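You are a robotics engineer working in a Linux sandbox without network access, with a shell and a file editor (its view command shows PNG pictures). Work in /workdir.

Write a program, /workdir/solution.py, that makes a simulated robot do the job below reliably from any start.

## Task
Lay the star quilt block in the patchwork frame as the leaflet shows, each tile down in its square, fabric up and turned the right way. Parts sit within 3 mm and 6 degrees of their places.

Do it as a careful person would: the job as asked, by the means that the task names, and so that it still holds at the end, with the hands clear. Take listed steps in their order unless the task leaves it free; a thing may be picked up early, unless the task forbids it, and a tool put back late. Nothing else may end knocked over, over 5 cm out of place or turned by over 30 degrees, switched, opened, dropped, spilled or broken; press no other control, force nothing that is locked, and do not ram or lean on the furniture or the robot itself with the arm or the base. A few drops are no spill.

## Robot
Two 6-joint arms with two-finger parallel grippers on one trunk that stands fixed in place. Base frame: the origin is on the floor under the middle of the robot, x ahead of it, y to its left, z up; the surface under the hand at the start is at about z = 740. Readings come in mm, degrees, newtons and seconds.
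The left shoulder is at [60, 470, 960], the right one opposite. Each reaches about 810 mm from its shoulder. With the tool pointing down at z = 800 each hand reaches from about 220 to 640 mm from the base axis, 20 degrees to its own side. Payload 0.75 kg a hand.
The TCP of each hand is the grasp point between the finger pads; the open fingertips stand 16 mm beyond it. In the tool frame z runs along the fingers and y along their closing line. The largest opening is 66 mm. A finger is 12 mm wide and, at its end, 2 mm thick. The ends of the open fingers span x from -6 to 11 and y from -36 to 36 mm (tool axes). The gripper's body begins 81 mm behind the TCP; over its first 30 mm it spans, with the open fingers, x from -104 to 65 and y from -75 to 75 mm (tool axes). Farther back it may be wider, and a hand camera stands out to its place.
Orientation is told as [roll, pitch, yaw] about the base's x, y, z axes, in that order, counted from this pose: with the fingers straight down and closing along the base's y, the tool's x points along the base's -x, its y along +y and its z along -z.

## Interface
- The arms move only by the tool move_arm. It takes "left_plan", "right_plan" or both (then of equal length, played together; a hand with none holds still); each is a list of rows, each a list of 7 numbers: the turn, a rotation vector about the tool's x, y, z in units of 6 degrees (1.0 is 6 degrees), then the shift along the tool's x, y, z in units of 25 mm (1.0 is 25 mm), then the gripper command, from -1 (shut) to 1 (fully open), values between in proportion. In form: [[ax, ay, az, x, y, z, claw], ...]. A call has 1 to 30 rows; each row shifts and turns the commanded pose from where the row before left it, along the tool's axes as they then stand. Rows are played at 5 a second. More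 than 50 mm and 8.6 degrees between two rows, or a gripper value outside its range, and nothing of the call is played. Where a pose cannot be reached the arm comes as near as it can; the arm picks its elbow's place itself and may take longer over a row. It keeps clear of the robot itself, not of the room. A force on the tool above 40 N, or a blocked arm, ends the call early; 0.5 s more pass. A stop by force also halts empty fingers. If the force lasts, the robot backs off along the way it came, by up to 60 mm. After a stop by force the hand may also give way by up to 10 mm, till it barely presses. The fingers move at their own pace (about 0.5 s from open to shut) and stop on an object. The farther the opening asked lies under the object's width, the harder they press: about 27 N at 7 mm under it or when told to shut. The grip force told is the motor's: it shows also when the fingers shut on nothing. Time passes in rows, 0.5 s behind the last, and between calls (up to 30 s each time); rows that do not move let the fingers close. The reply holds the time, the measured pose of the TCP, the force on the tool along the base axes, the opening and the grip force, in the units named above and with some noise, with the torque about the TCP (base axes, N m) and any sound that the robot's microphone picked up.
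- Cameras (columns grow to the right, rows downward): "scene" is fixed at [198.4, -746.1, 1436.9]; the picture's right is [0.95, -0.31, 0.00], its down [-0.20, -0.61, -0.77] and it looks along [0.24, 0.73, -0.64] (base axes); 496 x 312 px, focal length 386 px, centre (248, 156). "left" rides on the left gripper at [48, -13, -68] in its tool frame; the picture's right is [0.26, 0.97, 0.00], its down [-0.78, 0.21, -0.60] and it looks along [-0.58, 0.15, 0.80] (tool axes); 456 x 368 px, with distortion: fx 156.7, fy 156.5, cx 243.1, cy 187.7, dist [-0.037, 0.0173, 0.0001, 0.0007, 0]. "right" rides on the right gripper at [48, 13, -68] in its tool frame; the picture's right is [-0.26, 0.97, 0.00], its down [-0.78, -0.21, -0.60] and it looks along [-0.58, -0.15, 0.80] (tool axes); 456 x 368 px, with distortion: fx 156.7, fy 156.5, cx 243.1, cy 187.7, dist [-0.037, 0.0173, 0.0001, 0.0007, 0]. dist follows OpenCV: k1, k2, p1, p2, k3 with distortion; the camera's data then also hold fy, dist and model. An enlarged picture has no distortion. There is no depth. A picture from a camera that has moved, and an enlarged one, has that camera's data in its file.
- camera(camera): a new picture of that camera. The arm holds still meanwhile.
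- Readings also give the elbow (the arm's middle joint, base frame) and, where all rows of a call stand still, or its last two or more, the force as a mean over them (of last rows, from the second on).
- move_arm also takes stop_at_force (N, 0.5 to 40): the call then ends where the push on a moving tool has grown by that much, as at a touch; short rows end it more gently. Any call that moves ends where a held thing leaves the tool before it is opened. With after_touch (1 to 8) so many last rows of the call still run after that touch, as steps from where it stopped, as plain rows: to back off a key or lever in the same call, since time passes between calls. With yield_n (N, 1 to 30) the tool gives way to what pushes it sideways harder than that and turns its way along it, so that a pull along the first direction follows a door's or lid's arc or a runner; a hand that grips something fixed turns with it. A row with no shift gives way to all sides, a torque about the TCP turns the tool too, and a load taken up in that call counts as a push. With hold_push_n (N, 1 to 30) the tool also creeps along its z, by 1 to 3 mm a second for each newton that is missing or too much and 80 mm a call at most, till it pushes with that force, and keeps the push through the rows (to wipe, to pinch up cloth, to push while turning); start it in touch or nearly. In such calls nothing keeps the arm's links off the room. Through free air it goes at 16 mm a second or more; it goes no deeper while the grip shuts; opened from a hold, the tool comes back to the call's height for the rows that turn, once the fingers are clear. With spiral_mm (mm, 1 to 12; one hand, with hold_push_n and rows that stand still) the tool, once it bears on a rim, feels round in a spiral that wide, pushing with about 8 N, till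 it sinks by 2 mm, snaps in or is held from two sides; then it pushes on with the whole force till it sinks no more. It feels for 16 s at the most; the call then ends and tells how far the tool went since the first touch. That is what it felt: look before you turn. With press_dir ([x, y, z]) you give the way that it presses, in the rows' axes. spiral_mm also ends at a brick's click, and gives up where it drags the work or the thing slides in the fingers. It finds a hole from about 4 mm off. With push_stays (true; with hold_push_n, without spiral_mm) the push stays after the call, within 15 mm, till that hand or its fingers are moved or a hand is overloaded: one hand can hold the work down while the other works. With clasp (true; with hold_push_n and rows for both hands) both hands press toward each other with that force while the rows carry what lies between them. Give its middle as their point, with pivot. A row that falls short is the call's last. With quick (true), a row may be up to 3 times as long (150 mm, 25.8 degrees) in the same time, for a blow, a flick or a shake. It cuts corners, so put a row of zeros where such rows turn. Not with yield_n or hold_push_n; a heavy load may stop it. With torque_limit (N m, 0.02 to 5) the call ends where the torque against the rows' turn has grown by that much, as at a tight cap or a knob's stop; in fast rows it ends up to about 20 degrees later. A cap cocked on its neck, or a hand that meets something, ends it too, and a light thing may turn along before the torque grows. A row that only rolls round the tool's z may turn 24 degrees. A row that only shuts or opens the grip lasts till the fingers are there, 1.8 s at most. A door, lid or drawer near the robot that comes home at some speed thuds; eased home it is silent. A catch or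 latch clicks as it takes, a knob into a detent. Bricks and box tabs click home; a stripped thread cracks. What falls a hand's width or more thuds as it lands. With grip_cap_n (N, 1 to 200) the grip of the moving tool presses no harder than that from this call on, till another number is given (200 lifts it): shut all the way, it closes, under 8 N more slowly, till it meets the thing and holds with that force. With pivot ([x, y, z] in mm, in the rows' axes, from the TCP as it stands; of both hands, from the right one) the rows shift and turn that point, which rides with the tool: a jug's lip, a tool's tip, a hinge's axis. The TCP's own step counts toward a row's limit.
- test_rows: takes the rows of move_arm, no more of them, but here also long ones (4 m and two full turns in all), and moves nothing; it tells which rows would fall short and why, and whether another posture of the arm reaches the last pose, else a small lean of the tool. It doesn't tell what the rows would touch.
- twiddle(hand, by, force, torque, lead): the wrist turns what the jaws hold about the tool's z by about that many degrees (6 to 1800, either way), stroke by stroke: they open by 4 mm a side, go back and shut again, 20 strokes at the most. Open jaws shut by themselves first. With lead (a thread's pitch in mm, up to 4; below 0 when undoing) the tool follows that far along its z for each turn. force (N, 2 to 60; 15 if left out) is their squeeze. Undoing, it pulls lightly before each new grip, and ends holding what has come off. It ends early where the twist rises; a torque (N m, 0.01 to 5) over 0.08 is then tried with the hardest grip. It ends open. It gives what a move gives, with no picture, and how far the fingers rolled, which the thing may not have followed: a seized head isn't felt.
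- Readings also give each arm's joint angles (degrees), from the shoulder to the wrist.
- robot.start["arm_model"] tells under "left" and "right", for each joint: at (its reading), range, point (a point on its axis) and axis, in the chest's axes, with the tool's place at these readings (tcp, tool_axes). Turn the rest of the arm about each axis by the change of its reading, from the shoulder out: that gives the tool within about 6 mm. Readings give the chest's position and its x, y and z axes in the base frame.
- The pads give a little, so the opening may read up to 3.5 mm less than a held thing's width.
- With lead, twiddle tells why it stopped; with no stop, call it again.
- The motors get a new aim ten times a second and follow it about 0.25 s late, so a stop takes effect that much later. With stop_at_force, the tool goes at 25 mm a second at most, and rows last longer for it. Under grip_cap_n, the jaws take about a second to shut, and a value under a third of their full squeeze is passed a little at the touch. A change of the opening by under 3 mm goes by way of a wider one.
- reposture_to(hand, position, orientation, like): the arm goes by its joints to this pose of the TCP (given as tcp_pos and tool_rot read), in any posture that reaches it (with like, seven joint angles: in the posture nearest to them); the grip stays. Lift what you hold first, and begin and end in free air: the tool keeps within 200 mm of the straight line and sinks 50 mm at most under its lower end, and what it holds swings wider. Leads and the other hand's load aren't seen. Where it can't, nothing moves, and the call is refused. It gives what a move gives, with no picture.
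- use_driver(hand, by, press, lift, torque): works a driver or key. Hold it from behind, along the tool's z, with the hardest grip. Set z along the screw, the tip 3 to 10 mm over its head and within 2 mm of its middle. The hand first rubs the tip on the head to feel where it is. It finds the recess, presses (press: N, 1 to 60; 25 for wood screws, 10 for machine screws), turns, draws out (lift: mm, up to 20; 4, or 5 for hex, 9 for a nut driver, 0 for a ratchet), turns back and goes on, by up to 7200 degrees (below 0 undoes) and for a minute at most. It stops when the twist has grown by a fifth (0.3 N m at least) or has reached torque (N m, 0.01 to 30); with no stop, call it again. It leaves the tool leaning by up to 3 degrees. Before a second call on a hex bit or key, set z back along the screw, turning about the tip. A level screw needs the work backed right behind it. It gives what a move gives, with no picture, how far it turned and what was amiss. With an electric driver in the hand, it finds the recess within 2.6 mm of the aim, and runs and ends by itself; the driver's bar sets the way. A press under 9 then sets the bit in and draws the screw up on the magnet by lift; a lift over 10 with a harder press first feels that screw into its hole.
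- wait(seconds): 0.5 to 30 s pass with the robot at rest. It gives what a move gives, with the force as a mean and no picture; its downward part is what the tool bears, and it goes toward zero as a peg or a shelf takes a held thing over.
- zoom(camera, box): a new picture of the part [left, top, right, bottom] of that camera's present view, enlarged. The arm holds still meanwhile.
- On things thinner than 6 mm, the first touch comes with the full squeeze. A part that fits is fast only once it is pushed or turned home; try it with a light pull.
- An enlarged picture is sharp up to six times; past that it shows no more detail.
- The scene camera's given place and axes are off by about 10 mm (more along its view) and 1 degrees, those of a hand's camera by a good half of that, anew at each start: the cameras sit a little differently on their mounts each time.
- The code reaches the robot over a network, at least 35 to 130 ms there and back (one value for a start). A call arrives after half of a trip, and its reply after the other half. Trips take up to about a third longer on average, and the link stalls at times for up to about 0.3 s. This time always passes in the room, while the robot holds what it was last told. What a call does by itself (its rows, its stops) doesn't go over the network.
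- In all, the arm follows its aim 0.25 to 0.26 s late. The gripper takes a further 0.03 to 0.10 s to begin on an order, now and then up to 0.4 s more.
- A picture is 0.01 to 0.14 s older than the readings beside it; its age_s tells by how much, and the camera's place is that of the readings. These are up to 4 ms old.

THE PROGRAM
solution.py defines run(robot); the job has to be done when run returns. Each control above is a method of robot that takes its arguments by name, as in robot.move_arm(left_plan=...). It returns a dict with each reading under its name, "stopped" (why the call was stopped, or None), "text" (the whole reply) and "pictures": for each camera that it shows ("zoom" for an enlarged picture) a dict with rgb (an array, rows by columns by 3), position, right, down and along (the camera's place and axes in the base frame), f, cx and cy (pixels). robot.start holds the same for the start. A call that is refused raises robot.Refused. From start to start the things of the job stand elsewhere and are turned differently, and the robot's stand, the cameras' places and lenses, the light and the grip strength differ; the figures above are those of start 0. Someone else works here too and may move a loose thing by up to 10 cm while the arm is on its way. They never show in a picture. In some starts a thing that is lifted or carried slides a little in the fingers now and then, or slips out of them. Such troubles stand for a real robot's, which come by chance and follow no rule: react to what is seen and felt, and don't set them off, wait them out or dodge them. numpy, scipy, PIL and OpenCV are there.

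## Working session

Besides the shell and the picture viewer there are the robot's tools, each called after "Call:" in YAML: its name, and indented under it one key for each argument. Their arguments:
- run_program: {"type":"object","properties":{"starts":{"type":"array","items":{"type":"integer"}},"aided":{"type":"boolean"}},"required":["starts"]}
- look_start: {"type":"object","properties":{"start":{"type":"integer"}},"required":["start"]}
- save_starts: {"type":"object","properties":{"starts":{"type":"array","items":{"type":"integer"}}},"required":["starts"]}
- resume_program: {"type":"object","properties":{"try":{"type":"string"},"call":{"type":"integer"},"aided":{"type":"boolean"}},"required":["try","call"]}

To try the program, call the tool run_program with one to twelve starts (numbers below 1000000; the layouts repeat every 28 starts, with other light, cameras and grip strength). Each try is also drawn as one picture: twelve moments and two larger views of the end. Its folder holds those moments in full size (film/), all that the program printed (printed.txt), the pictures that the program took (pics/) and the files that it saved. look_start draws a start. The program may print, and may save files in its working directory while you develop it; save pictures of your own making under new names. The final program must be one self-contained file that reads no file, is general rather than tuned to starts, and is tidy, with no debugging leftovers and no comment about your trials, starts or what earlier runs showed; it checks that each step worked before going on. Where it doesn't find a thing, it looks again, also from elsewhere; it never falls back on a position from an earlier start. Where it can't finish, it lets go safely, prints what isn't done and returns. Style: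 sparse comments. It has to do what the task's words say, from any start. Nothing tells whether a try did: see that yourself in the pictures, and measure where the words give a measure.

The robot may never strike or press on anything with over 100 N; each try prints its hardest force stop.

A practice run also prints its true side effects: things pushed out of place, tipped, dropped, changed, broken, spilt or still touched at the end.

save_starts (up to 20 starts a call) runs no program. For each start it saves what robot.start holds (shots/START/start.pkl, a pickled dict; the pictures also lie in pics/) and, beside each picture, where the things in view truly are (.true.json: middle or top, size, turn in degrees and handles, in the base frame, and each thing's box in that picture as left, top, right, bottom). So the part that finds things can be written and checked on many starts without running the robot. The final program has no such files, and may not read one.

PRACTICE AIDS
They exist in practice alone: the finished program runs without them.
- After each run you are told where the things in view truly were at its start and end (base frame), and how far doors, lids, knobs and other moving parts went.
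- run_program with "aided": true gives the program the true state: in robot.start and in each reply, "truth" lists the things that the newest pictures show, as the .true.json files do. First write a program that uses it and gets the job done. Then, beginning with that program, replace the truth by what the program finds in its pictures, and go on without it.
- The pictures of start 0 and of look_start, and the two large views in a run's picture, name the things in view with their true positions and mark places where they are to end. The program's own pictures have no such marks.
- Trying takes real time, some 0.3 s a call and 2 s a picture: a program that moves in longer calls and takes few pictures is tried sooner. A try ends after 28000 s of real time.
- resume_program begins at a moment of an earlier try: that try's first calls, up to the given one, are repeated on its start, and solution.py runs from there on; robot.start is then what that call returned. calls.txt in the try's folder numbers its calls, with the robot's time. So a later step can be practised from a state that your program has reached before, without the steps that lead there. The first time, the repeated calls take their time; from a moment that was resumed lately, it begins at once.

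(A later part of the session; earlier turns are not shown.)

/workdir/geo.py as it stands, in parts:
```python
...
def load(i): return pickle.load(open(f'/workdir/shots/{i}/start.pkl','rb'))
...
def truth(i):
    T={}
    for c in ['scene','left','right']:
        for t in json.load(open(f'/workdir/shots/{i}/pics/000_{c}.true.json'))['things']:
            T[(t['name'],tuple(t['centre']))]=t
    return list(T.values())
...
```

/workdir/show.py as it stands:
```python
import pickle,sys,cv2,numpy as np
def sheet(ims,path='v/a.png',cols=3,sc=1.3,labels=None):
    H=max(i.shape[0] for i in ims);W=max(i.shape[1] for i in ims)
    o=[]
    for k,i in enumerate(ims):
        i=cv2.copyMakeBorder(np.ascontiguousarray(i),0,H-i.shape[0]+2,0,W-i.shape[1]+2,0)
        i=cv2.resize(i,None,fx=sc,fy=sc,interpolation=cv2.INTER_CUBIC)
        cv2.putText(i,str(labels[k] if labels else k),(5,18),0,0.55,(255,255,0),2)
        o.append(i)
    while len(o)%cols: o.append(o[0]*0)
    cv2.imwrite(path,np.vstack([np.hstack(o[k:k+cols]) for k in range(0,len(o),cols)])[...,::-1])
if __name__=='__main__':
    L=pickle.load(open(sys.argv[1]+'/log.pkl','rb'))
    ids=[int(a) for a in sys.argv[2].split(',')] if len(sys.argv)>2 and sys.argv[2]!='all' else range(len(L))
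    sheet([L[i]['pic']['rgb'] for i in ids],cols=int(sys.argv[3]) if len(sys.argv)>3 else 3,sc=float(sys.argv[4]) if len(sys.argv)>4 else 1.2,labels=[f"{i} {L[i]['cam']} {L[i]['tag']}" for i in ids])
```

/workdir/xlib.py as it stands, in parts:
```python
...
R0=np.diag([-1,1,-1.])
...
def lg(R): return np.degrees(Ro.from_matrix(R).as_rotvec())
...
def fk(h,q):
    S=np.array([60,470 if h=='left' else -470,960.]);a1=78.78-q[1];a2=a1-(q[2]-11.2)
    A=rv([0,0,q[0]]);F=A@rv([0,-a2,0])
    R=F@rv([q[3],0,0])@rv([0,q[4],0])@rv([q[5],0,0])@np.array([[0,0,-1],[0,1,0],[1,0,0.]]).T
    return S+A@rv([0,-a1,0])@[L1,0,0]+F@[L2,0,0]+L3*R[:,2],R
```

View /workdir/v/a.png

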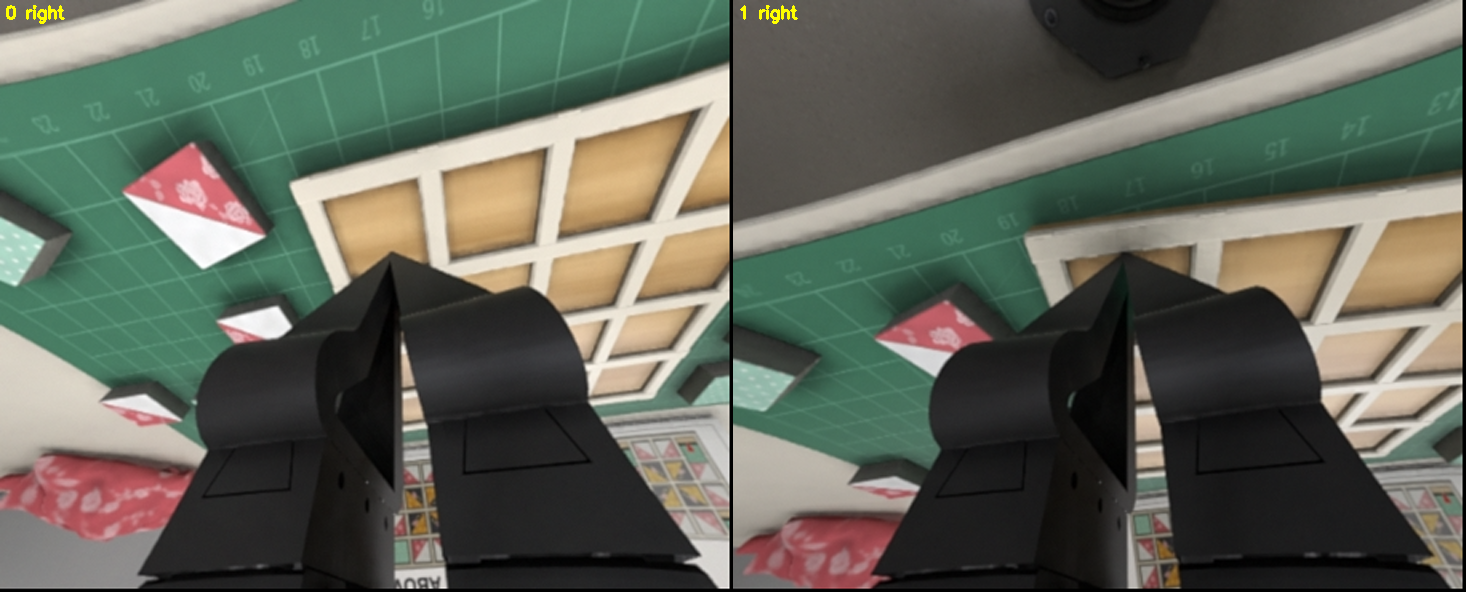

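View /workdir/runs/011_start0/film.png

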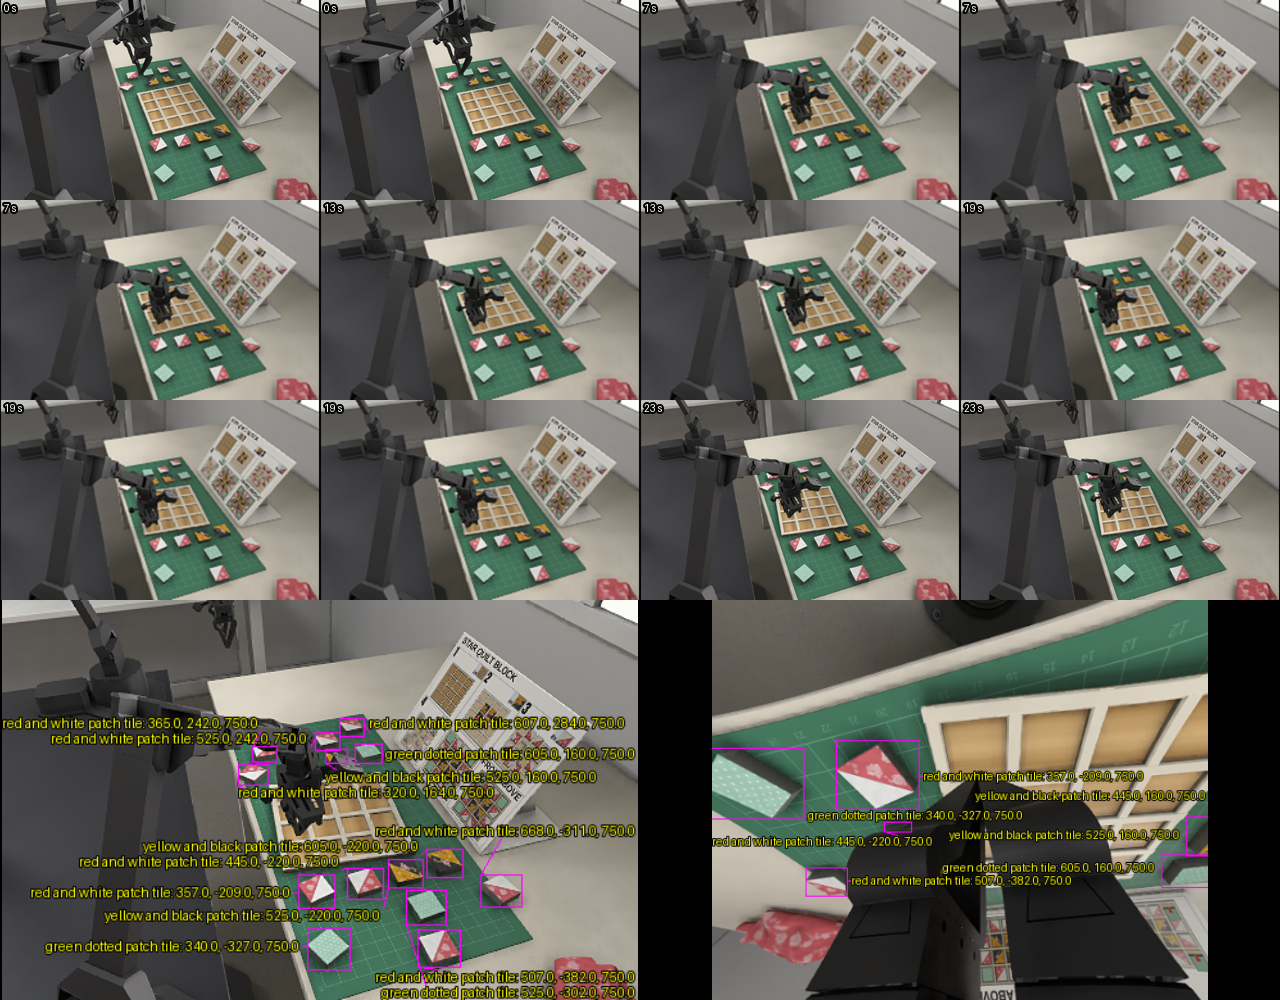

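```bash
cd /workdir; python3 -c "
import json
for c in ['scene','left','right']:
    d=json.load(open(f'shots/0/pics/000_{c}.true.json')); print(d.keys()); print([ {k:v for k,v in t.items() if k!='box'} for t in d['things'] if 'tile' not in t['name']])
import pickle
s=pickle.load(open('shots/0/start.pkl','rb')); print(s.keys()); print({k:v for k,v in s['pictures']['left'].items() if k!='rgb'}); print(s['arm_model']['left'])
"; cat a3.py | head -20
```

```text
dict_keys(['time_s', 'things'])
[]
dict_keys(['time_s', 'things'])
[]
dict_keys(['time_s', 'things'])
[]
dict_keys(['stopped', 'text', 'time_s', 'left_tcp_pos', 'left_tool_rot', 'left_contact_force', 'left_torque', 'left_grip_width', 'left_finger_force', 'left_joint angles', 'left_elbow', 'right_tcp_pos', 'right_tool_rot', 'right_contact_force', 'right_torque', 'right_grip_width', 'right_finger_force', 'right_joint angles', 'right_elbow', 'chest position', 'chest axes', 'pictures', 'arm_model'])
{'position': array([ 275.4,  133.4, 1097.1]), 'right': array([-0.2515,  0.9677,  0.0159]), 'down': array([0.7824, 0.1937, 0.5919]), 'along': array([ 0.5697,  0.1612, -0.8059]), 'f': 156.7, 'cx': 243.1, 'cy': 187.7, 'fy': 156.5, 'dist': array([-0.037 ,  0.0173,  0.0001,  0.0007,  0.    ]), 'model': 'radial', 'age_s': 0.036}
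{'at': [51.06, 11.81, 0.0, 80.66, 0.02, 88.47, 50.77], 'range': [[-175.0, 175.0], [-104.0, 70.0], [0.0, 0.0], [2.0, 178.0], [-175.0, 175.0], [-105.0, 126.0], [-175.0, 175.0]], 'point': [[60.0, 470.0, -48.0], [60.0, 470.0, 0.0], [60.0, 470.0, 0.0], [135.2, 376.9, 281.5], [260.8, 221.5, 272.8], [323.6, 143.8, 268.5], [322.5, 145.1, 163.8]], 'axis': [[0.0, 0.0, -1.0], [0.7778, 0.6285, 0.0], [0.0, 0.0, 0.0], [0.7778, 0.6285, 0.0], [-0.6279, 0.7771, 0.0431], [0.7778, 0.6285, -0.0003], [0.0106, -0.0125, 0.9999]], 'slides': [False, False, False, False, False, False, False], 'tcp': [321.6, 146.3, 68.8], 'tool_axes': [[-0.9999, 0.0042, 0.0098], [0.0044, 0.9999, 0.0125], [-0.0098, 0.0125, -0.9999]]}
from vis0 import *
from xlib import ik,Ro,R0,L1,L2,L3
import pickle
np.set_printoptions(precision=2,suppress=True,linewidth=200)
D=pickle.load(open('cal2.pkl','rb'))
def chain(h,p,R):
    q=np.radians(ik(h,p,R));S=np.array([60,470 if h=='left' else -470,960.])
    A=rot([0,0,q[0]]);a1=np.radians(78.78)-q[1];a2=a1-(q[2]-np.radians(11.2))
    E=S+A@[L1*np.cos(a1),0,L1*np.sin(a1)];W=p-L3*R[:,2];f=(W-E)/L2
    ax=[np.array([0,0,1.]),A[:,1],A[:,1],f,rot(f*q[3])@A[:,1],R[:,2]]
    return q,ax,[S,S,E,E,W,W]
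for st in D:
  for h in ('right','left'):
    rows=[];ys=[];ex=[]
    for cam,s,read,true,ni,cmd in D[st]:
        if cam!=h: continue
        p=np.array(s[h+'_tcp_pos']);R=Ro.from_euler('xyz',s[h+'_tool_rot'],degrees=True).as_matrix()@R0
        q,ax,pt=chain(h,p,R);c=read[:3,3]
        J=np.array([np.r_[a,np.cross(a,c-b)*np.pi/180] for a,b in zip(ax,pt)]).T
        M=np.zeros((6,6));M[:3,:3]=R;M[3:,3:]=R
```

```bash
cd /workdir
cat runs/009_start0/solution.py | sed -n '/^def run/,$p'; cat runs/010_start0/solution.py | sed -n '/^def run/,$p'; cat a7.py | head -30; ls runs/010_start0
```

```text
def run(robot):
    x=X(robot);rng=np.random.default_rng(1);rec=[]
    x.go('left',[330,430,980],ypr(0,0))
    h='right'
    def jgo(q,n=None,still=0,tag=''):
        q0=ik(h,*x.cmd[h]);n=n or int(np.abs(q-q0).max()/3)+1
        x.play(h,sum((x.rows(h,*fk(h,q0+(q-q0)*k/n),step=49,rot=8.5) for k in range(1,n+1)),[])+[[0,0,0,0,0,0,1]]*still)
        rec.append((tag,q.copy(),ik(h,*x.pose(h)),x.last[h+'_joint angles'],x.last[h+'_contact_force'],x.last['time_s']))
    for p,a in (([400,-120,830],(-90,-10,0)),([570,-10,830],(-180,-35,-15))):
        q=ik(h,p,ypr(*a));print(q)
        jgo(q,tag='go');jgo(q,still=3,tag='still');jgo(q,still=10,tag='still')
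        for j in range(6):
            for s in [1]*5+[-1]*7+[1]*2:
                q[j]+=s*[.25,.5,.5,.4,.4,.4][j];jgo(q,tag=j)
        for k in range(10):
            q2=q+rng.choice([-1,1],6)*rng.uniform(1,3,6)*[.5,1,1.5,1,1,1];q2[1]=min(q2[1],69)
            jgo(q2,n=3,tag='pre');jgo(q,n=3 if k<5 else 1,tag='back')
        for k in range(5):
            q2=q+rng.choice([-1,1],6)*rng.uniform(1,3,6)*[.5,1,1.5,1,1,1];q2[1]=min(q2[1],69)
            jgo(q2,n=3,tag='pre')
            A=np.array([.6,2,2,1,1,1]);rows=[]
            for m in range(8): rows+=x.rows(h,*fk(h,q+A*(-1)**m*(1-m/9)),step=49,rot=8.5)
            x.play(h,rows+x.rows(h,*fk(h,q)));rec.append(('dither',q.copy(),ik(h,*x.pose(h)),x.last[h+'_joint angles'],x.last[h+'_contact_force'],x.last['time_s']))
    pickle.dump(rec,open('rec.pkl','wb'))
def run(robot):
    x=X(robot)
    x.go('left',[330,430,980],ypr(0,0))
    x.go('right',[393,-120,810],ypr(0,0),g=-1)
    x.pic('right')
    x.go('right',[393,-120,745],ypr(0,0),step=5,stop_at_force=8)
    x.cmd['right']=x.pose('right')
    for k in range(9):
        x.go('right',x.cmd['right'][0]+[-5,0,0],x.cmd['right'][1],step=2.5)
    x.pic('right')
    x.go('right',x.cmd['right'][0]+[20,0,0],x.cmd['right'][1])
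    x.go('right',x.cmd['right'][0]+[0,0,60],x.cmd['right'][1])
    x.save()
from vis0 import *
from xlib import Ro,R0
import pickle
np.set_printoptions(precision=2,suppress=True,linewidth=200)
L=pickle.load(open('runs/008_start0/log.pkl','rb'))
def tool(e,h): s=e['state'];return pose(Ro.from_euler('xyz',s[h+'_tool_rot'],degrees=True).as_matrix()@R0,s[h+'_tcp_pos'])
F=pose(p=(482,-30,755));v=View(L[0]['pic']);T=inv(v.read)@F
c=v.read.copy();c[:3,:3]=rot(np.radians([-1.5,-3,-1.5]))@c[:3,:3];c[:3,3]+=[-7,-10,-8]
T,ni,*_=fit_frame(v,inv(c)@F);cam=F@inv(T);print(ni,cam[:3,3]-v.read[:3,3])
ims=[]
for k,ax in ((1,0),(3,1)):
    v=View(L[k]['pic']);W=tool(L[k],'right');W[:3,:3]=rot(np.radians([1,-1,2.5]))@W[:3,:3];W[:3,3]+=[-8,-2,0]
    a=np.arange(-150,150,1/2.5);z=np.arange(-190,50,1/2.5);A,Z=np.meshgrid(a,z);G=np.zeros(A.shape+(3,));G[...,ax]=A;G[...,2]=Z
    im=v.at(v.px(app(inv(cam)@W,G)));im=(255*(im/255)**.6).astype(np.uint8)
    for t in range(-140,150,20): cv2.line(im,(int((t+150)*2.5),0),(int((t+150)*2.5),600),(255,255,0),1);cv2.putText(im,str(t),(int((t+150)*2.5),595),0,.4,(0,0,255))
    for t in range(-180,50,20): cv2.line(im,(0,int((t+190)*2.5)),(750,int((t+190)*2.5)),(255,255,0),1);cv2.putText(im,str(t),(0,int((t+190)*2.5)),0,.4,(0,0,255))
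    ims.append(im)
cv2.imwrite('v/a.png',np.hstack(ims)[...,::-1])
# silhouette lines of the fingers
for h,ks in (('left',(5,6,7,8)),('right',(10,11,12,13))):
  for k in ks:
    v=View(L[k]['pic']);m=(cv2.GaussianBlur(v.img.max(2),(0,0),.6)<135).astype(np.uint8)
    cs=sorted(cv2.findContours(m,cv2.RETR_EXTERNAL,cv2.CHAIN_APPROX_NONE)[0],key=cv2.contourArea)[-2:]
    print(h,L[k]['tag'],[cv2.approxPolyDP(c,1.2,True)[:,0].tolist() for c in cs])
calls.txt
dbg.txt
film
film.png
log.pkl
pics
printed.txt
solution.py
```

```bash
cd /workdir; python3 -c "
import pickle,numpy as np
np.set_printoptions(precision=2,suppress=True,linewidth=200)
R=pickle.load(open('runs/009_start0/rec.pkl','rb'))
h=len(R)//2
q0=R[h][1]
for r in R[h:h+47]: print(r[0],r[1]-q0,r[2]-q0)
for r in R[h+87:h+107]:
    if r[0]=='back':print(r[0],r[2]-q0)
"
```

```text
go [0. 0. 0. 0. 0. 0.] [-0.04  0.43 -1.16  0.4   1.17  0.11]
still [0. 0. 0. 0. 0. 0.] [-0.02  0.45 -1.17  0.39  1.06 -0.06]
still [0. 0. 0. 0. 0. 0.] [ 0.01  0.54 -1.31  0.32  1.16  0.08]
0 [0.25 0.   0.   0.   0.   0.  ] [ 0.24  0.6  -1.39  0.33  1.18 -0.25]
0 [0.5 0.  0.  0.  0.  0. ] [ 0.42  0.72 -1.54  0.67  1.23 -0.53]
0 [0.75 0.   0.   0.   0.   0.  ] [ 0.71  0.74 -1.27  0.19  0.57 -0.16]
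0 [1. 0. 0. 0. 0. 0.] [ 0.9   0.74 -1.26  0.19  0.6  -0.24]
0 [1.25 0.   0.   0.   0.   0.  ] [ 1.12  0.71 -1.18  0.29  0.67 -0.33]
0 [1. 0. 0. 0. 0. 0.] [ 1.12  0.67 -1.04  0.25  0.57 -0.28]
0 [0.75 0.   0.   0.   0.   0.  ] [ 0.72  0.76 -0.91  0.3   0.62 -0.54]
0 [0.5 0.  0.  0.  0.  0. ] [ 0.58  0.75 -0.8   0.52  0.49 -0.49]
0 [0.25 0.   0.   0.   0.   0.  ] [ 0.36  0.72 -0.78  0.35  0.48 -0.34]
0 [0. 0. 0. 0. 0. 0.] [ 0.24  0.71 -0.71  0.14  0.43 -0.13]
0 [-0.25  0.    0.    0.    0.    0.  ] [-0.18  0.75 -0.74  0.2   0.43 -0.  ]
0 [-0.5  0.   0.   0.   0.   0. ] [-0.56  0.78 -0.82  0.47  0.5  -0.4 ]
0 [-0.25  0.    0.    0.    0.    0.  ] [-0.56  0.8  -0.86  0.49  0.52 -0.43]
0 [0. 0. 0. 0. 0. 0.] [-0.18  0.78 -0.91  0.6   0.54 -0.62]
1 [0.  0.5 0.  0.  0.  0. ] [-0.16  0.81 -0.97  0.33  0.62 -0.28]
1 [0. 1. 0. 0. 0. 0.] [-0.11  1.07 -0.91  0.04  0.62 -0.1 ]
1 [0.  1.5 0.  0.  0.  0. ] [-0.07  1.77 -0.97  0.44  0.71 -0.15]
1 [0. 2. 0. 0. 0. 0.] [-0.08  2.05 -0.9   0.38  0.61 -0.5 ]
1 [0.  2.5 0.  0.  0.  0. ] [-0.04  2.68 -0.74  0.01  0.45 -0.09]
1 [0. 2. 0. 0. 0. 0.] [-0.05  2.72 -0.96  0.35  0.74 -0.42]
1 [0.  1.5 0.  0.  0.  0. ] [-0.03  2.8  -1.15  0.32  0.89 -0.33]
1 [0. 1. 0. 0. 0. 0.] [-0.02  2.8  -1.29  0.5   0.84 -0.5 ]
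1 [0.  0.5 0.  0.  0.  0. ] [ 0.01  2.83 -1.37  0.25  0.92 -0.52]
1 [0. 0. 0. 0. 0. 0.] [-0.03  2.76 -1.48  0.47  0.94 -0.84]
1 [ 0.  -0.5  0.   0.   0.   0. ] [-0.01  1.92 -1.38  0.53  0.84 -0.77]
1 [ 0. -1.  0.  0.  0.  0.] [-0.02  1.44 -1.56  0.63  0.89 -0.88]
1 [ 0.  -0.5  0.   0.   0.   0. ] [-0.03  1.35 -0.99  0.37  0.32 -0.61]
1 [0. 0. 0. 0. 0. 0.] [-0.01  1.3  -0.96  0.09  0.49 -0.07]
2 [0.  0.  0.5 0.  0.  0. ] [-0.02  1.25 -0.87  0.54  0.7  -0.62]
2 [0. 0. 1. 0. 0. 0.] [-0.03  1.19 -0.57  0.57  0.62 -0.73]
2 [0.  0.  1.5 0.  0.  0. ] [-0.04  1.2   0.43  0.47  0.28 -0.51]
2 [0. 0. 2. 0. 0. 0.] [-0.03  1.2   0.41  0.72  0.6  -0.96]
2 [0.  0.  2.5 0.  0.  0. ] [-0.07  1.25  0.47  0.69  0.82 -0.73]
2 [0. 0. 2. 0. 0. 0.] [-0.04  1.28  0.41  0.5   0.96 -0.68]
2 [0.  0.  1.5 0.  0.  0. ] [-0.08  1.23  0.52  0.56  0.8  -0.73]
2 [0. 0. 1. 0. 0. 0.] [-0.03  1.22  0.2   0.67  0.9  -0.9 ]
2 [0.  0.  0.5 0.  0.  0. ] [-0.09  1.28 -0.42  0.57  0.93 -0.96]
2 [0. 0. 0. 0. 0. 0.] [-0.07  1.27 -0.9   0.9   0.89 -1.19]
2 [ 0.   0.  -0.5  0.   0.   0. ] [-0.05  1.22 -1.2   0.38  0.87 -0.44]
2 [ 0.  0. -1.  0.  0.  0.] [-0.06  1.3  -2.03  0.83  0.95 -0.69]
2 [ 0.   0.  -0.5  0.   0.   0. ] [-0.05  1.29 -2.07  0.59  0.97 -0.67]
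2 [0. 0. 0. 0. 0. 0.] [-0.08  1.16 -1.56  0.58  0.96 -0.67]
3 [0.  0.  0.  0.4 0.  0. ] [-0.05  1.2  -1.63  0.63  1.08 -0.59]
3 [0.  0.  0.  0.8 0.  0. ] [-0.07  1.15 -1.33  0.85  0.57 -0.59]
back [-0.1   1.77  0.4   0.59 -0.02 -0.42]
back [-0.01  2.28 -1.47  0.34  0.98 -0.27]
back [ 0.02  2.29 -0.84  0.5   0.91 -0.48]
back [-0.38  2.71 -1.28  0.95  0.85 -0.93]
back [ 0.13  0.49 -1.26  0.59  1.39 -0.62]
back [-0.3   1.53 -0.19  0.38  0.59 -0.87]
back [-0.22  1.82 -0.53  0.52  0.48 -0.3 ]
back [ 0.03 -0.71  0.52  0.14 -0.46  0.08]
back [-0.33 -0.21 -0.78  0.59  0.66 -0.53]
back [-0.16 -0.19  0.25  0.17 -0.22 -0.12]
```

```bash
cd /workdir; python3 -c "
import pickle,numpy as np
from xlib import *
np.set_printoptions(precision=1,suppress=True,linewidth=200)
R=pickle.load(open('runs/009_start0/rec.pkl','rb'))
h=len(R)//2
q0=R[h][1];print(q0)
p0,R0_=fk('right',q0)
for r in R[h:h+34]: 
    p,Rr=fk('right',r[2]);print(r[0],r[1]-q0,np.delete(r[3],2),p-p0,lg(Rr@R0_.T))
"
```

```text
[  46.6   58.1   47.4  -23.7   42.3 -115.6]
go [0. 0. 0. 0. 0. 0.] [  46.5   58.5   46.3  -23.4   43.5 -115.4] [ 0.8 -0.4  0.6] [-0.   0.5 -0.7]
still [0. 0. 0. 0. 0. 0.] [  46.6   58.5   46.2  -23.4   43.4 -115.6] [0.8 0.1 0.7] [-0.   0.4 -0.5]
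still [0. 0. 0. 0. 0. 0.] [  46.6   58.6   46.2  -23.4   43.4 -115.6] [0.8 0.3 0.5] [-0.   0.4 -0.6]
0 [0.2 0.  0.  0.  0.  0. ] [  46.8   58.6   46.1  -23.4   43.4 -115.9] [-1.   2.5  0.3] [-0.2  0.3 -0.1]
0 [0.5 0.  0.  0.  0.  0. ] [  47.    58.8   45.8  -23.2   43.6 -116.1] [-2.9  4.6 -0.6] [-0.2  0.5  0.2]
0 [0.8 0.  0.  0.  0.  0. ] [  47.3   58.8   46.2  -23.7   42.8 -115.6] [-4.3  7.5 -1.1] [-0.   0.   0.6]
0 [1. 0. 0. 0. 0. 0.] [  47.5   58.8   46.2  -23.6   42.9 -115.9] [-6.   9.1 -1.3] [-0.1  0.1  0.8]
0 [1.2 0.  0.  0.  0.  0. ] [  47.7   58.8   46.3  -23.6   42.9 -115.9] [-8.2 10.8 -1.6] [-0.2  0.2  1.1]
0 [1. 0. 0. 0. 0. 0.] [  47.7   58.8   46.3  -23.6   42.9 -115.9] [-8.3 10.6 -1.9] [-0.2  0.2  1.1]
0 [0.8 0.  0.  0.  0.  0. ] [  47.3   58.8   46.6  -23.5   42.8 -116.1] [-5.7  6.5 -4. ] [-0.5  0.3  0.8]
0 [0.5 0.  0.  0.  0.  0. ] [  47.2   58.8   46.6  -23.3   42.8 -116.1] [-5.1  5.6 -4.7] [-0.3  0.5  0.6]
0 [0.2 0.  0.  0.  0.  0. ] [  47.    58.8   46.6  -23.5   42.8 -115.8] [-3.   3.4 -4.3] [-0.3  0.4  0.3]
0 [0. 0. 0. 0. 0. 0.] [  46.8   58.8   46.7  -23.7   42.7 -115.7] [-1.8  2.1 -4.3] [-0.3  0.3  0.1]
0 [-0.2  0.   0.   0.   0.   0. ] [  46.4   58.8   46.7  -23.5   42.7 -115.7] [ 1.5 -1.6 -4.7] [-0.2  0.4 -0.4]
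0 [-0.5  0.   0.   0.   0.   0. ] [  46.    58.8   46.7  -23.3   42.7 -116. ] [ 4.1 -4.6 -4.9] [-0.3  0.5 -0.6]
0 [-0.2  0.   0.   0.   0.   0. ] [  46.    58.8   46.7  -23.2   42.7 -116.1] [ 4.2 -4.6 -4.9] [-0.3  0.5 -0.6]
0 [0. 0. 0. 0. 0. 0.] [  46.4   58.8   46.6  -23.3   42.8 -116.1] [ 1.1 -0.9 -4.4] [-0.3  0.5 -0.1]
1 [0.  0.5 0.  0.  0.  0. ] [  46.4   58.8   46.6  -23.5   42.8 -115.9] [ 1.4 -1.1 -4.2] [-0.3  0.4 -0.3]
1 [0. 1. 0. 0. 0. 0.] [  46.4   59.1   46.6  -23.7   42.8 -115.8] [ 0.9 -1.7 -7.5] [-0.6  0.5 -0.3]
1 [0.  1.5 0.  0.  0.  0. ] [  46.5   59.8   46.6  -23.4   42.9 -115.7] [ -1.2  -2.2 -16. ] [-0.9  1.2 -0.3]
1 [0. 2. 0. 0. 0. 0.] [  46.5   60.1   46.6  -23.4   42.8 -116.1] [ -1.6  -2.8 -19.5] [-1.3  1.3 -0. ]
1 [0.  2.5 0.  0.  0.  0. ] [  46.5   60.8   46.6  -23.8   42.8 -115.7] [ -2.7  -4.2 -27.5] [-1.8  1.6 -0.1]
1 [0. 2. 0. 0. 0. 0.] [  46.6   60.8   46.4  -23.5   43.1 -115.9] [ -3.   -4.1 -27.3] [-1.8  1.8 -0.1]
1 [0.  1.5 0.  0.  0.  0. ] [  46.6   60.9   46.3  -23.5   43.1 -115.9] [ -2.9  -3.9 -27.1] [-1.8  1.8 -0.2]
1 [0. 1. 0. 0. 0. 0.] [  46.6   60.8   46.2  -23.4   43.1 -116. ] [ -2.8  -3.  -26.3] [-1.7  1.7 -0.1]
1 [0.  0.5 0.  0.  0.  0. ] [  46.6   60.8   46.2  -23.5   43.1 -116.2] [ -2.5  -3.1 -26. ] [-1.9  1.6  0. ]
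1 [0. 0. 0. 0. 0. 0.] [  46.6   60.8   45.9  -23.4   43.2 -116.4] [ -2.2  -2.7 -24.7] [-1.8  1.6  0.2]
1 [ 0.  -0.5  0.   0.   0.   0. ] [  46.6   60.    46.   -23.2   43.1 -116.4] [ -1.1  -0.9 -15.2] [-1.1  1.   0.1]
1 [ 0. -1.  0.  0.  0.  0.] [  46.5   59.4   46.   -23.2   43.1 -116.5] [ 0.1  0.4 -8.4] [-0.7  0.7  0.2]
1 [ 0.  -0.5  0.   0.   0.   0. ] [  46.5   59.4   46.5  -23.4   42.6 -116.2] [ -0.1   0.  -10.1] [-0.6  0.6  0.2]
1 [0. 0. 0. 0. 0. 0.] [  46.5   59.4   46.5  -23.7   42.7 -115.7] [ 0.  -0.7 -9.8] [-0.6  0.6 -0.2]
2 [0.  0.  0.5 0.  0.  0. ] [  46.5   59.3   46.5  -23.2   43.  -116.2] [ -1.2  -0.9 -10.5] [-0.8  0.9  0.1]
2 [0. 0. 1. 0. 0. 0.] [  46.5   59.3   46.8  -23.2   43.  -116.4] [ -1.8  -1.6 -11.8] [-0.9  1.   0.2]
2 [0.  0.  1.5 0.  0.  0. ] [  46.5   59.3   47.9  -23.3   42.5 -116.1] [ -4.1  -4.  -18.1] [-1.4  1.5  0.1]
```

```bash
cd /workdir; sed -n '/^def run/,$p' runs/007_start0/solution.py; python3 -c "
import pickle
from show import sheet
from geo import *
sheet([load(i)['pictures']['left' if i%2 else 'right']['rgb'] for i in range(0,28,1)][:20],cols=5,sc=0.7)
"
```

```text
def run(robot):
    x=X(robot); rng=np.random.default_rng(int(robot.start['left_tcp_pos'][0]*10))
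    P=np.array([t['centre'][:2] for t in robot.start['truth']]) if isinstance(robot.start['truth'],list) else np.array([t['centre'][:2] for t in robot.start['truth']['things']])
    nom=[(a,b) for a in (365,445,525,605) for b in (160,242,-220,-302)]
    best=max(((sum(np.abs(P-np.array(n)-[dx,dy]).max(1).min()<1.5 for n in nom),dx,dy) for dx in range(-100,101,50) for dy in range(-200,201,50)))
    C=np.array([485+best[1],-30+best[2]]);print(C)
    for h,o,s in (('right','left',1),('left','right',-1)):
        x.go(o,[330,s*430,980],ypr(0,0))
        cur=np.array([0,0,0.]); x.go(h,[400,-s*150,950],ypr(0,0)); pc=np.array([400,-s*150,950.])
        n=0
        while n<22:
            a=np.array([rng.uniform(-200,200),rng.uniform(-35,25),rng.uniform(-12,12)])
            p=np.array([C[0]+rng.uniform(-130,60),C[1]+rng.uniform(-150,150),rng.uniform(810,900)])
            if abs(a[0]-cur[0])>140: continue
            R=ypr(*a); look=R@[-0.58,0,0.8]; cam=p+R@[48,0,-68]; hit=cam+look*(755-cam[2])/look[2]
            if np.abs(hit[:2]-C).max()>130: continue
            N=int(max(3,np.abs(a-cur).sum()/7,np.linalg.norm(p-pc)/30))+1
            path=[(pc+(p-pc)*k/N,ypr(*(cur+(a-cur)*k/N))) for k in range(1,N+1)]
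            Q=[ik(h,*w) for w in path]
            if any(q is None for q in Q): continue
            Q=np.array(Q)
            if Q[:,1].max()>68 or Q[:,4].max()>120 or Q[:,4].min()<15 or np.abs(Q[:,5]).max()>168 or np.abs(np.diff(Q[:,5])).max()>40: continue
            if max((w[0]+w[1]@[-130,0,-110])[0] for w in path)>C[0]+190: continue
            rows=sum((x.rows(h,*w,step=49,rot=8.5) for w in path),[])
            x.play(h,rows+[[0,0,0,0,0,0,1]]); print('  ik',Q[-1]); cur,pc=a,p
            x.pic(h); x.log[-1]['C']=C; n+=1
        N=int(np.abs(cur).sum()/7)+6
        x.play(h,sum((x.rows(h,pc+(np.array([400,-s*200,950.])-pc)*k/N,ypr(*(cur*(1-k/N))),step=49,rot=8.5) for k in range(1,N+1)),[]))
    x.save()
```

View /workdir/v/a.png

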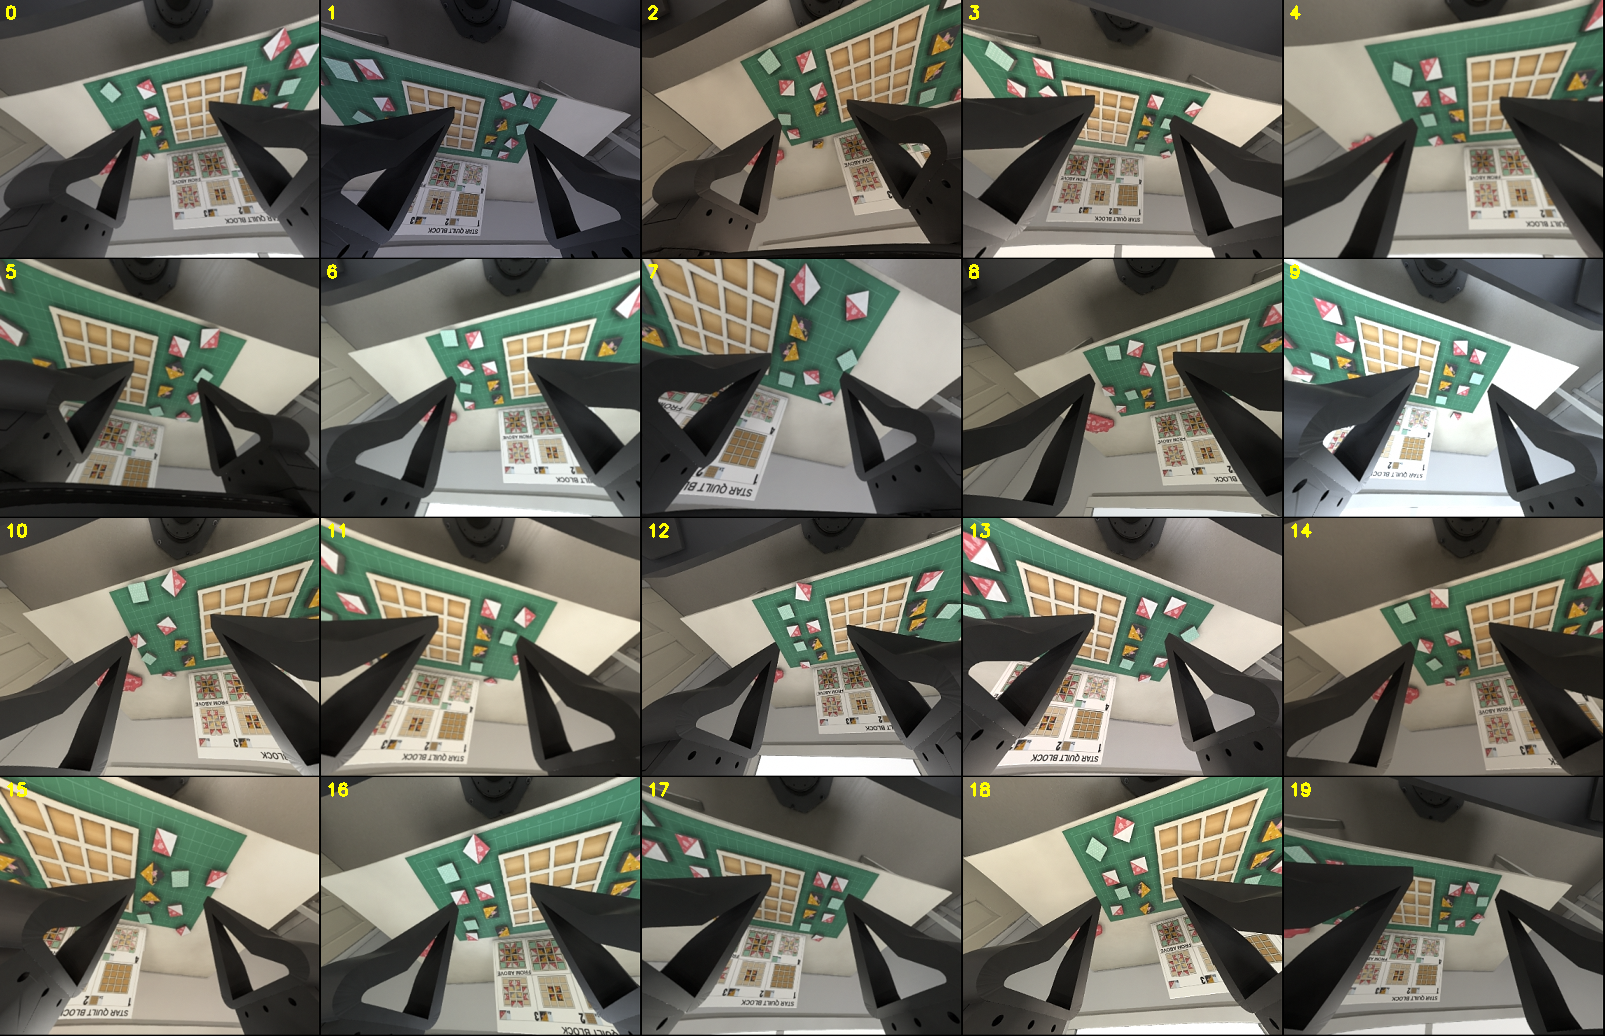

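```bash
cd /workdir; python3 -c "
from geo import *
from xlib import *
np.set_printoptions(precision=2,suppress=True,linewidth=200)
for i in range(28):
    s=load(i);o=[]
    for h in ('left','right'):
        p=s['pictures'][h];R=Ro.from_euler('xyz',s[h+'_tool_rot'],degrees=True).as_matrix()@R0
        o+=[np.round(R.T@(p['position']-s[h+'_tcp_pos'])),R.T@p['along'],p['f'],p['cx'],p['cy'],p['rgb'].shape[:2]]
    print(i,*o,np.array(s['arm_model']['left']['point'][1]),s['chest position'])
" | cut -c1-220
```

```text
0 [ 47. -12. -68.] [-0.58  0.15  0.8 ] 156.7 243.1 187.7 (368, 456) [ 47.  13. -68.] [-0.58 -0.15  0.8 ] 156.7 243.1 187.7 (368, 456) [ 60. 470.   0.] [-0.1, -0.1, 960.0]
1 [ 47. -12. -68.] [-0.58  0.15  0.8 ] 156.7 243.1 187.7 (368, 456) [ 48.  13. -67.] [-0.58 -0.15  0.8 ] 156.7 243.1 187.7 (368, 456) [ 60. 470.   0.] [0.1, -0.0, 959.9]
2 [ 47. -12. -66.] [-0.58  0.15  0.8 ] 156.7 243.1 187.7 (368, 456) [ 48.  13. -68.] [-0.58 -0.15  0.8 ] 156.7 243.1 187.7 (368, 456) [ 60. 470.   0.] [0.1, -0.1, 959.8]
3 [ 49. -13. -68.] [-0.58  0.15  0.8 ] 156.7 243.1 187.7 (368, 456) [ 48.  12. -68.] [-0.58 -0.15  0.8 ] 156.7 243.1 187.7 (368, 456) [ 60. 470.   0.] [-0.1, -0.1, 959.9]
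4 [ 48. -14. -68.] [-0.58  0.15  0.8 ] 156.7 243.1 187.7 (368, 456) [ 48.  12. -68.] [-0.58 -0.15  0.8 ] 156.7 243.1 187.7 (368, 456) [ 60. 470.   0.] [-0.1, -0.1, 960.0]
5 [ 48. -12. -67.] [-0.58  0.15  0.8 ] 156.7 243.1 187.7 (368, 456) [ 48.  13. -68.] [-0.58 -0.15  0.8 ] 156.7 243.1 187.7 (368, 456) [ 60. 470.   0.] [0.2, -0.1, 959.9]
6 [ 48. -13. -68.] [-0.58  0.15  0.8 ] 156.7 243.1 187.7 (368, 456) [ 48.  12. -68.] [-0.58 -0.15  0.8 ] 156.7 243.1 187.7 (368, 456) [ 60. 470.   0.] [0.1, 0.2, 959.9]
7 [ 48. -13. -68.] [-0.58  0.15  0.8 ] 156.7 243.1 187.7 (368, 456) [ 48.  12. -68.] [-0.58 -0.15  0.8 ] 156.7 243.1 187.7 (368, 456) [ 60. 470.   0.] [0.0, -0.0, 960.0]
8 [ 48. -13. -68.] [-0.58  0.15  0.8 ] 156.7 243.1 187.7 (368, 456) [ 48.  12. -68.] [-0.58 -0.15  0.8 ] 156.7 243.1 187.7 (368, 456) [ 60. 470.   0.] [-0.2, -0.1, 959.9]
9 [ 48. -12. -68.] [-0.58  0.15  0.8 ] 156.7 243.1 187.7 (368, 456) [ 48.  13. -68.] [-0.58 -0.15  0.8 ] 156.7 243.1 187.7 (368, 456) [ 60. 470.   0.] [0.0, 0.1, 959.9]
10 [ 47. -13. -68.] [-0.58  0.15  0.8 ] 156.7 243.1 187.7 (368, 456) [ 47.  12. -68.] [-0.58 -0.15  0.8 ] 156.7 243.1 187.7 (368, 456) [ 60. 470.   0.] [-0.0, -0.0, 959.9]
11 [ 47. -12. -68.] [-0.58  0.15  0.8 ] 156.7 243.1 187.7 (368, 456) [ 47.  13. -68.] [-0.58 -0.15  0.8 ] 156.7 243.1 187.7 (368, 456) [ 60. 470.   0.] [-0.1, 0.0, 959.9]
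12 [ 47. -12. -68.] [-0.58  0.15  0.8 ] 156.7 243.1 187.7 (368, 456) [ 48.  13. -68.] [-0.58 -0.15  0.8 ] 156.7 243.1 187.7 (368, 456) [ 60. 470.   0.] [-0.0, 0.0, 960.0]
13 [ 48. -11. -68.] [-0.58  0.15  0.8 ] 156.7 243.1 187.7 (368, 456) [ 48.  13. -68.] [-0.58 -0.15  0.8 ] 156.7 243.1 187.7 (368, 456) [ 60. 470.   0.] [-0.0, -0.1, 960.1]
14 [ 49. -12. -68.] [-0.57  0.15  0.8 ] 156.7 243.1 187.7 (368, 456) [ 48.  12. -68.] [-0.57 -0.15  0.8 ] 156.7 243.1 187.7 (368, 456) [ 60. 470.   0.] [-0.1, -0.1, 960.2]
15 [ 47. -13. -68.] [-0.58  0.15  0.8 ] 156.7 243.1 187.7 (368, 456) [ 47.  12. -68.] [-0.58 -0.15  0.8 ] 156.7 243.1 187.7 (368, 456) [ 60. 470.   0.] [0.2, 0.0, 960.0]
16 [ 48. -13. -68.] [-0.58  0.16  0.8 ] 156.7 243.1 187.7 (368, 456) [ 48.  12. -68.] [-0.58 -0.15  0.8 ] 156.7 243.1 187.7 (368, 456) [ 60. 470.   0.] [0.0, -0.1, 960.1]
17 [ 46. -12. -68.] [-0.58  0.15  0.8 ] 156.7 243.1 187.7 (368, 456) [ 47.  13. -68.] [-0.58 -0.15  0.8 ] 156.7 243.1 187.7 (368, 456) [ 60. 470.   0.] [-0.0, 0.1, 959.9]
18 [ 48. -14. -68.] [-0.58  0.15  0.8 ] 156.7 243.1 187.7 (368, 456) [ 48.  12. -68.] [-0.58 -0.15  0.8 ] 156.7 243.1 187.7 (368, 456) [ 60. 470.   0.] [-0.1, 0.1, 960.0]
19 [ 46. -12. -68.] [-0.57  0.15  0.8 ] 156.7 243.1 187.7 (368, 456) [ 47.  13. -68.] [-0.58 -0.15  0.8 ] 156.7 243.1 187.7 (368, 456) [ 60. 470.   0.] [-0.1, -0.1, 959.9]
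20 [ 49. -13. -68.] [-0.58  0.15  0.8 ] 156.7 243.1 187.7 (368, 456) [ 48.  12. -68.] [-0.58 -0.15  0.8 ] 156.7 243.1 187.7 (368, 456) [ 60. 470.   0.] [-0.0, 0.0, 960.1]
21 [ 46. -12. -68.] [-0.58  0.15  0.8 ] 156.7 243.1 187.7 (368, 456) [ 47.  13. -67.] [-0.58 -0.15  0.8 ] 156.7 243.1 187.7 (368, 456) [ 60. 470.   0.] [-0.2, 0.1, 960.0]
22 [ 49. -13. -68.] [-0.58  0.15  0.8 ] 156.7 243.1 187.7 (368, 456) [ 48.  12. -68.] [-0.58 -0.15  0.8 ] 156.7 243.1 187.7 (368, 456) [ 60. 470.   0.] [-0.1, -0.1, 960.1]
23 [ 48. -12. -68.] [-0.58  0.15  0.8 ] 156.7 243.1 187.7 (368, 456) [ 48.  13. -68.] [-0.58 -0.15  0.8 ] 156.7 243.1 187.7 (368, 456) [ 60. 470.   0.] [-0.1, 0.0, 960.0]
24 [ 47. -12. -68.] [-0.58  0.15  0.8 ] 156.7 243.1 187.7 (368, 456) [ 47.  13. -68.] [-0.58 -0.15  0.8 ] 156.7 243.1 187.7 (368, 456) [ 60. 470.   0.] [-0.1, -0.2, 960.0]
25 [ 47. -14. -68.] [-0.58  0.15  0.8 ] 156.7 243.1 187.7 (368, 456) [ 47.  12. -68.] [-0.58 -0.15  0.8 ] 156.7 243.1 187.7 (368, 456) [ 60. 470.   0.] [0.1, -0.0, 959.9]
26 [ 47. -12. -68.] [-0.58  0.15  0.8 ] 156.7 243.1 187.7 (368, 456) [ 47.  13. -68.] [-0.58 -0.15  0.8 ] 156.7 243.1 187.7 (368, 456) [ 60. 470.   0.] [-0.1, -0.1, 960.1]
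27 [ 48. -12. -68.] [-0.58  0.15  0.8 ] 156.7 243.1 187.7 (368, 456) [ 48.  13. -68.] [-0.58 -0.15  0.8 ] 156.7 243.1 187.7 (368, 456) [ 60. 470.   0.] [-0.1, -0.0, 960.0]
```

```bash
cd /workdir; python3 -c "
import pickle
from show import sheet
from geo import *
ids=[(0,'right'),(4,'right'),(8,'right'),(12,'right'),(1,'left'),(7,'left'),(19,'left'),(5,'left')]
sheet([(255*(load(i)['pictures'][h]['rgb']/255)**.6).astype(np.uint8) for i,h in ids],cols=4,sc=0.95,labels=ids)
"
```

```text
(no output)
```

View /workdir/v/a.png

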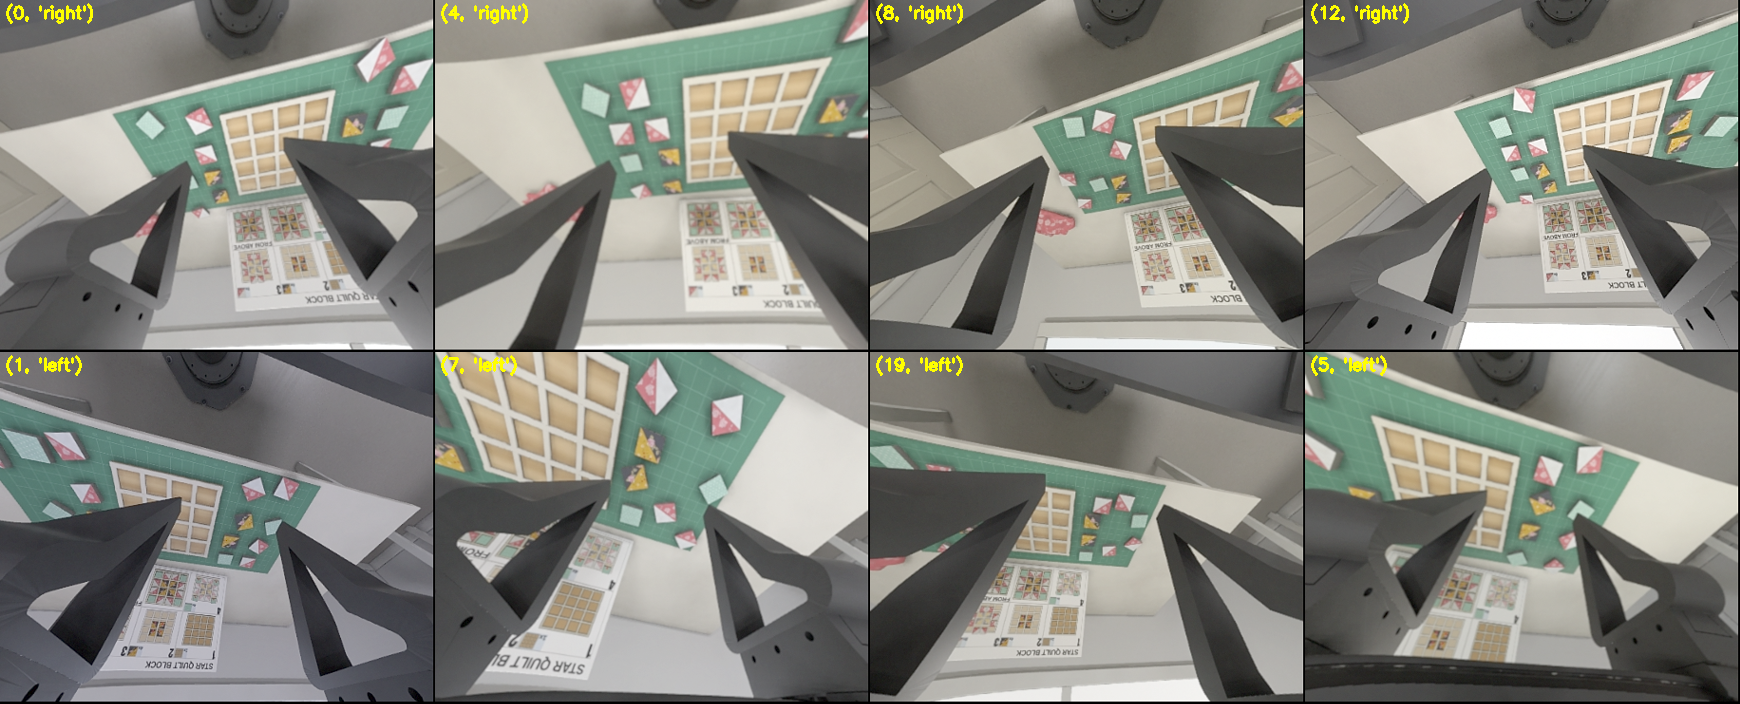

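```bash
cd /workdir; python3 -c "
import pickle,numpy as np,cv2
from show import sheet
L=pickle.load(open('runs/008_start0/log.pkl','rb'))
ims=[(255*(L[i]['pic']['rgb']/255)**.5).astype(np.uint8) for i in (5,10,12)]
for st in (0,1,7):
    L=pickle.load(open(f'runs/007_start{st}/log.pkl','rb'))
    m=np.mean([e['pic']['rgb'] for e in L if e['cam']=='left'],0)
    ims.append(cv2.resize((255*(m/255)**.5).astype(np.uint8)[110:290,130:355],(456,368),interpolation=cv2.INTER_CUBIC))
sheet(ims,cols=3,sc=1.2)
"
```

```text
(no output)
```

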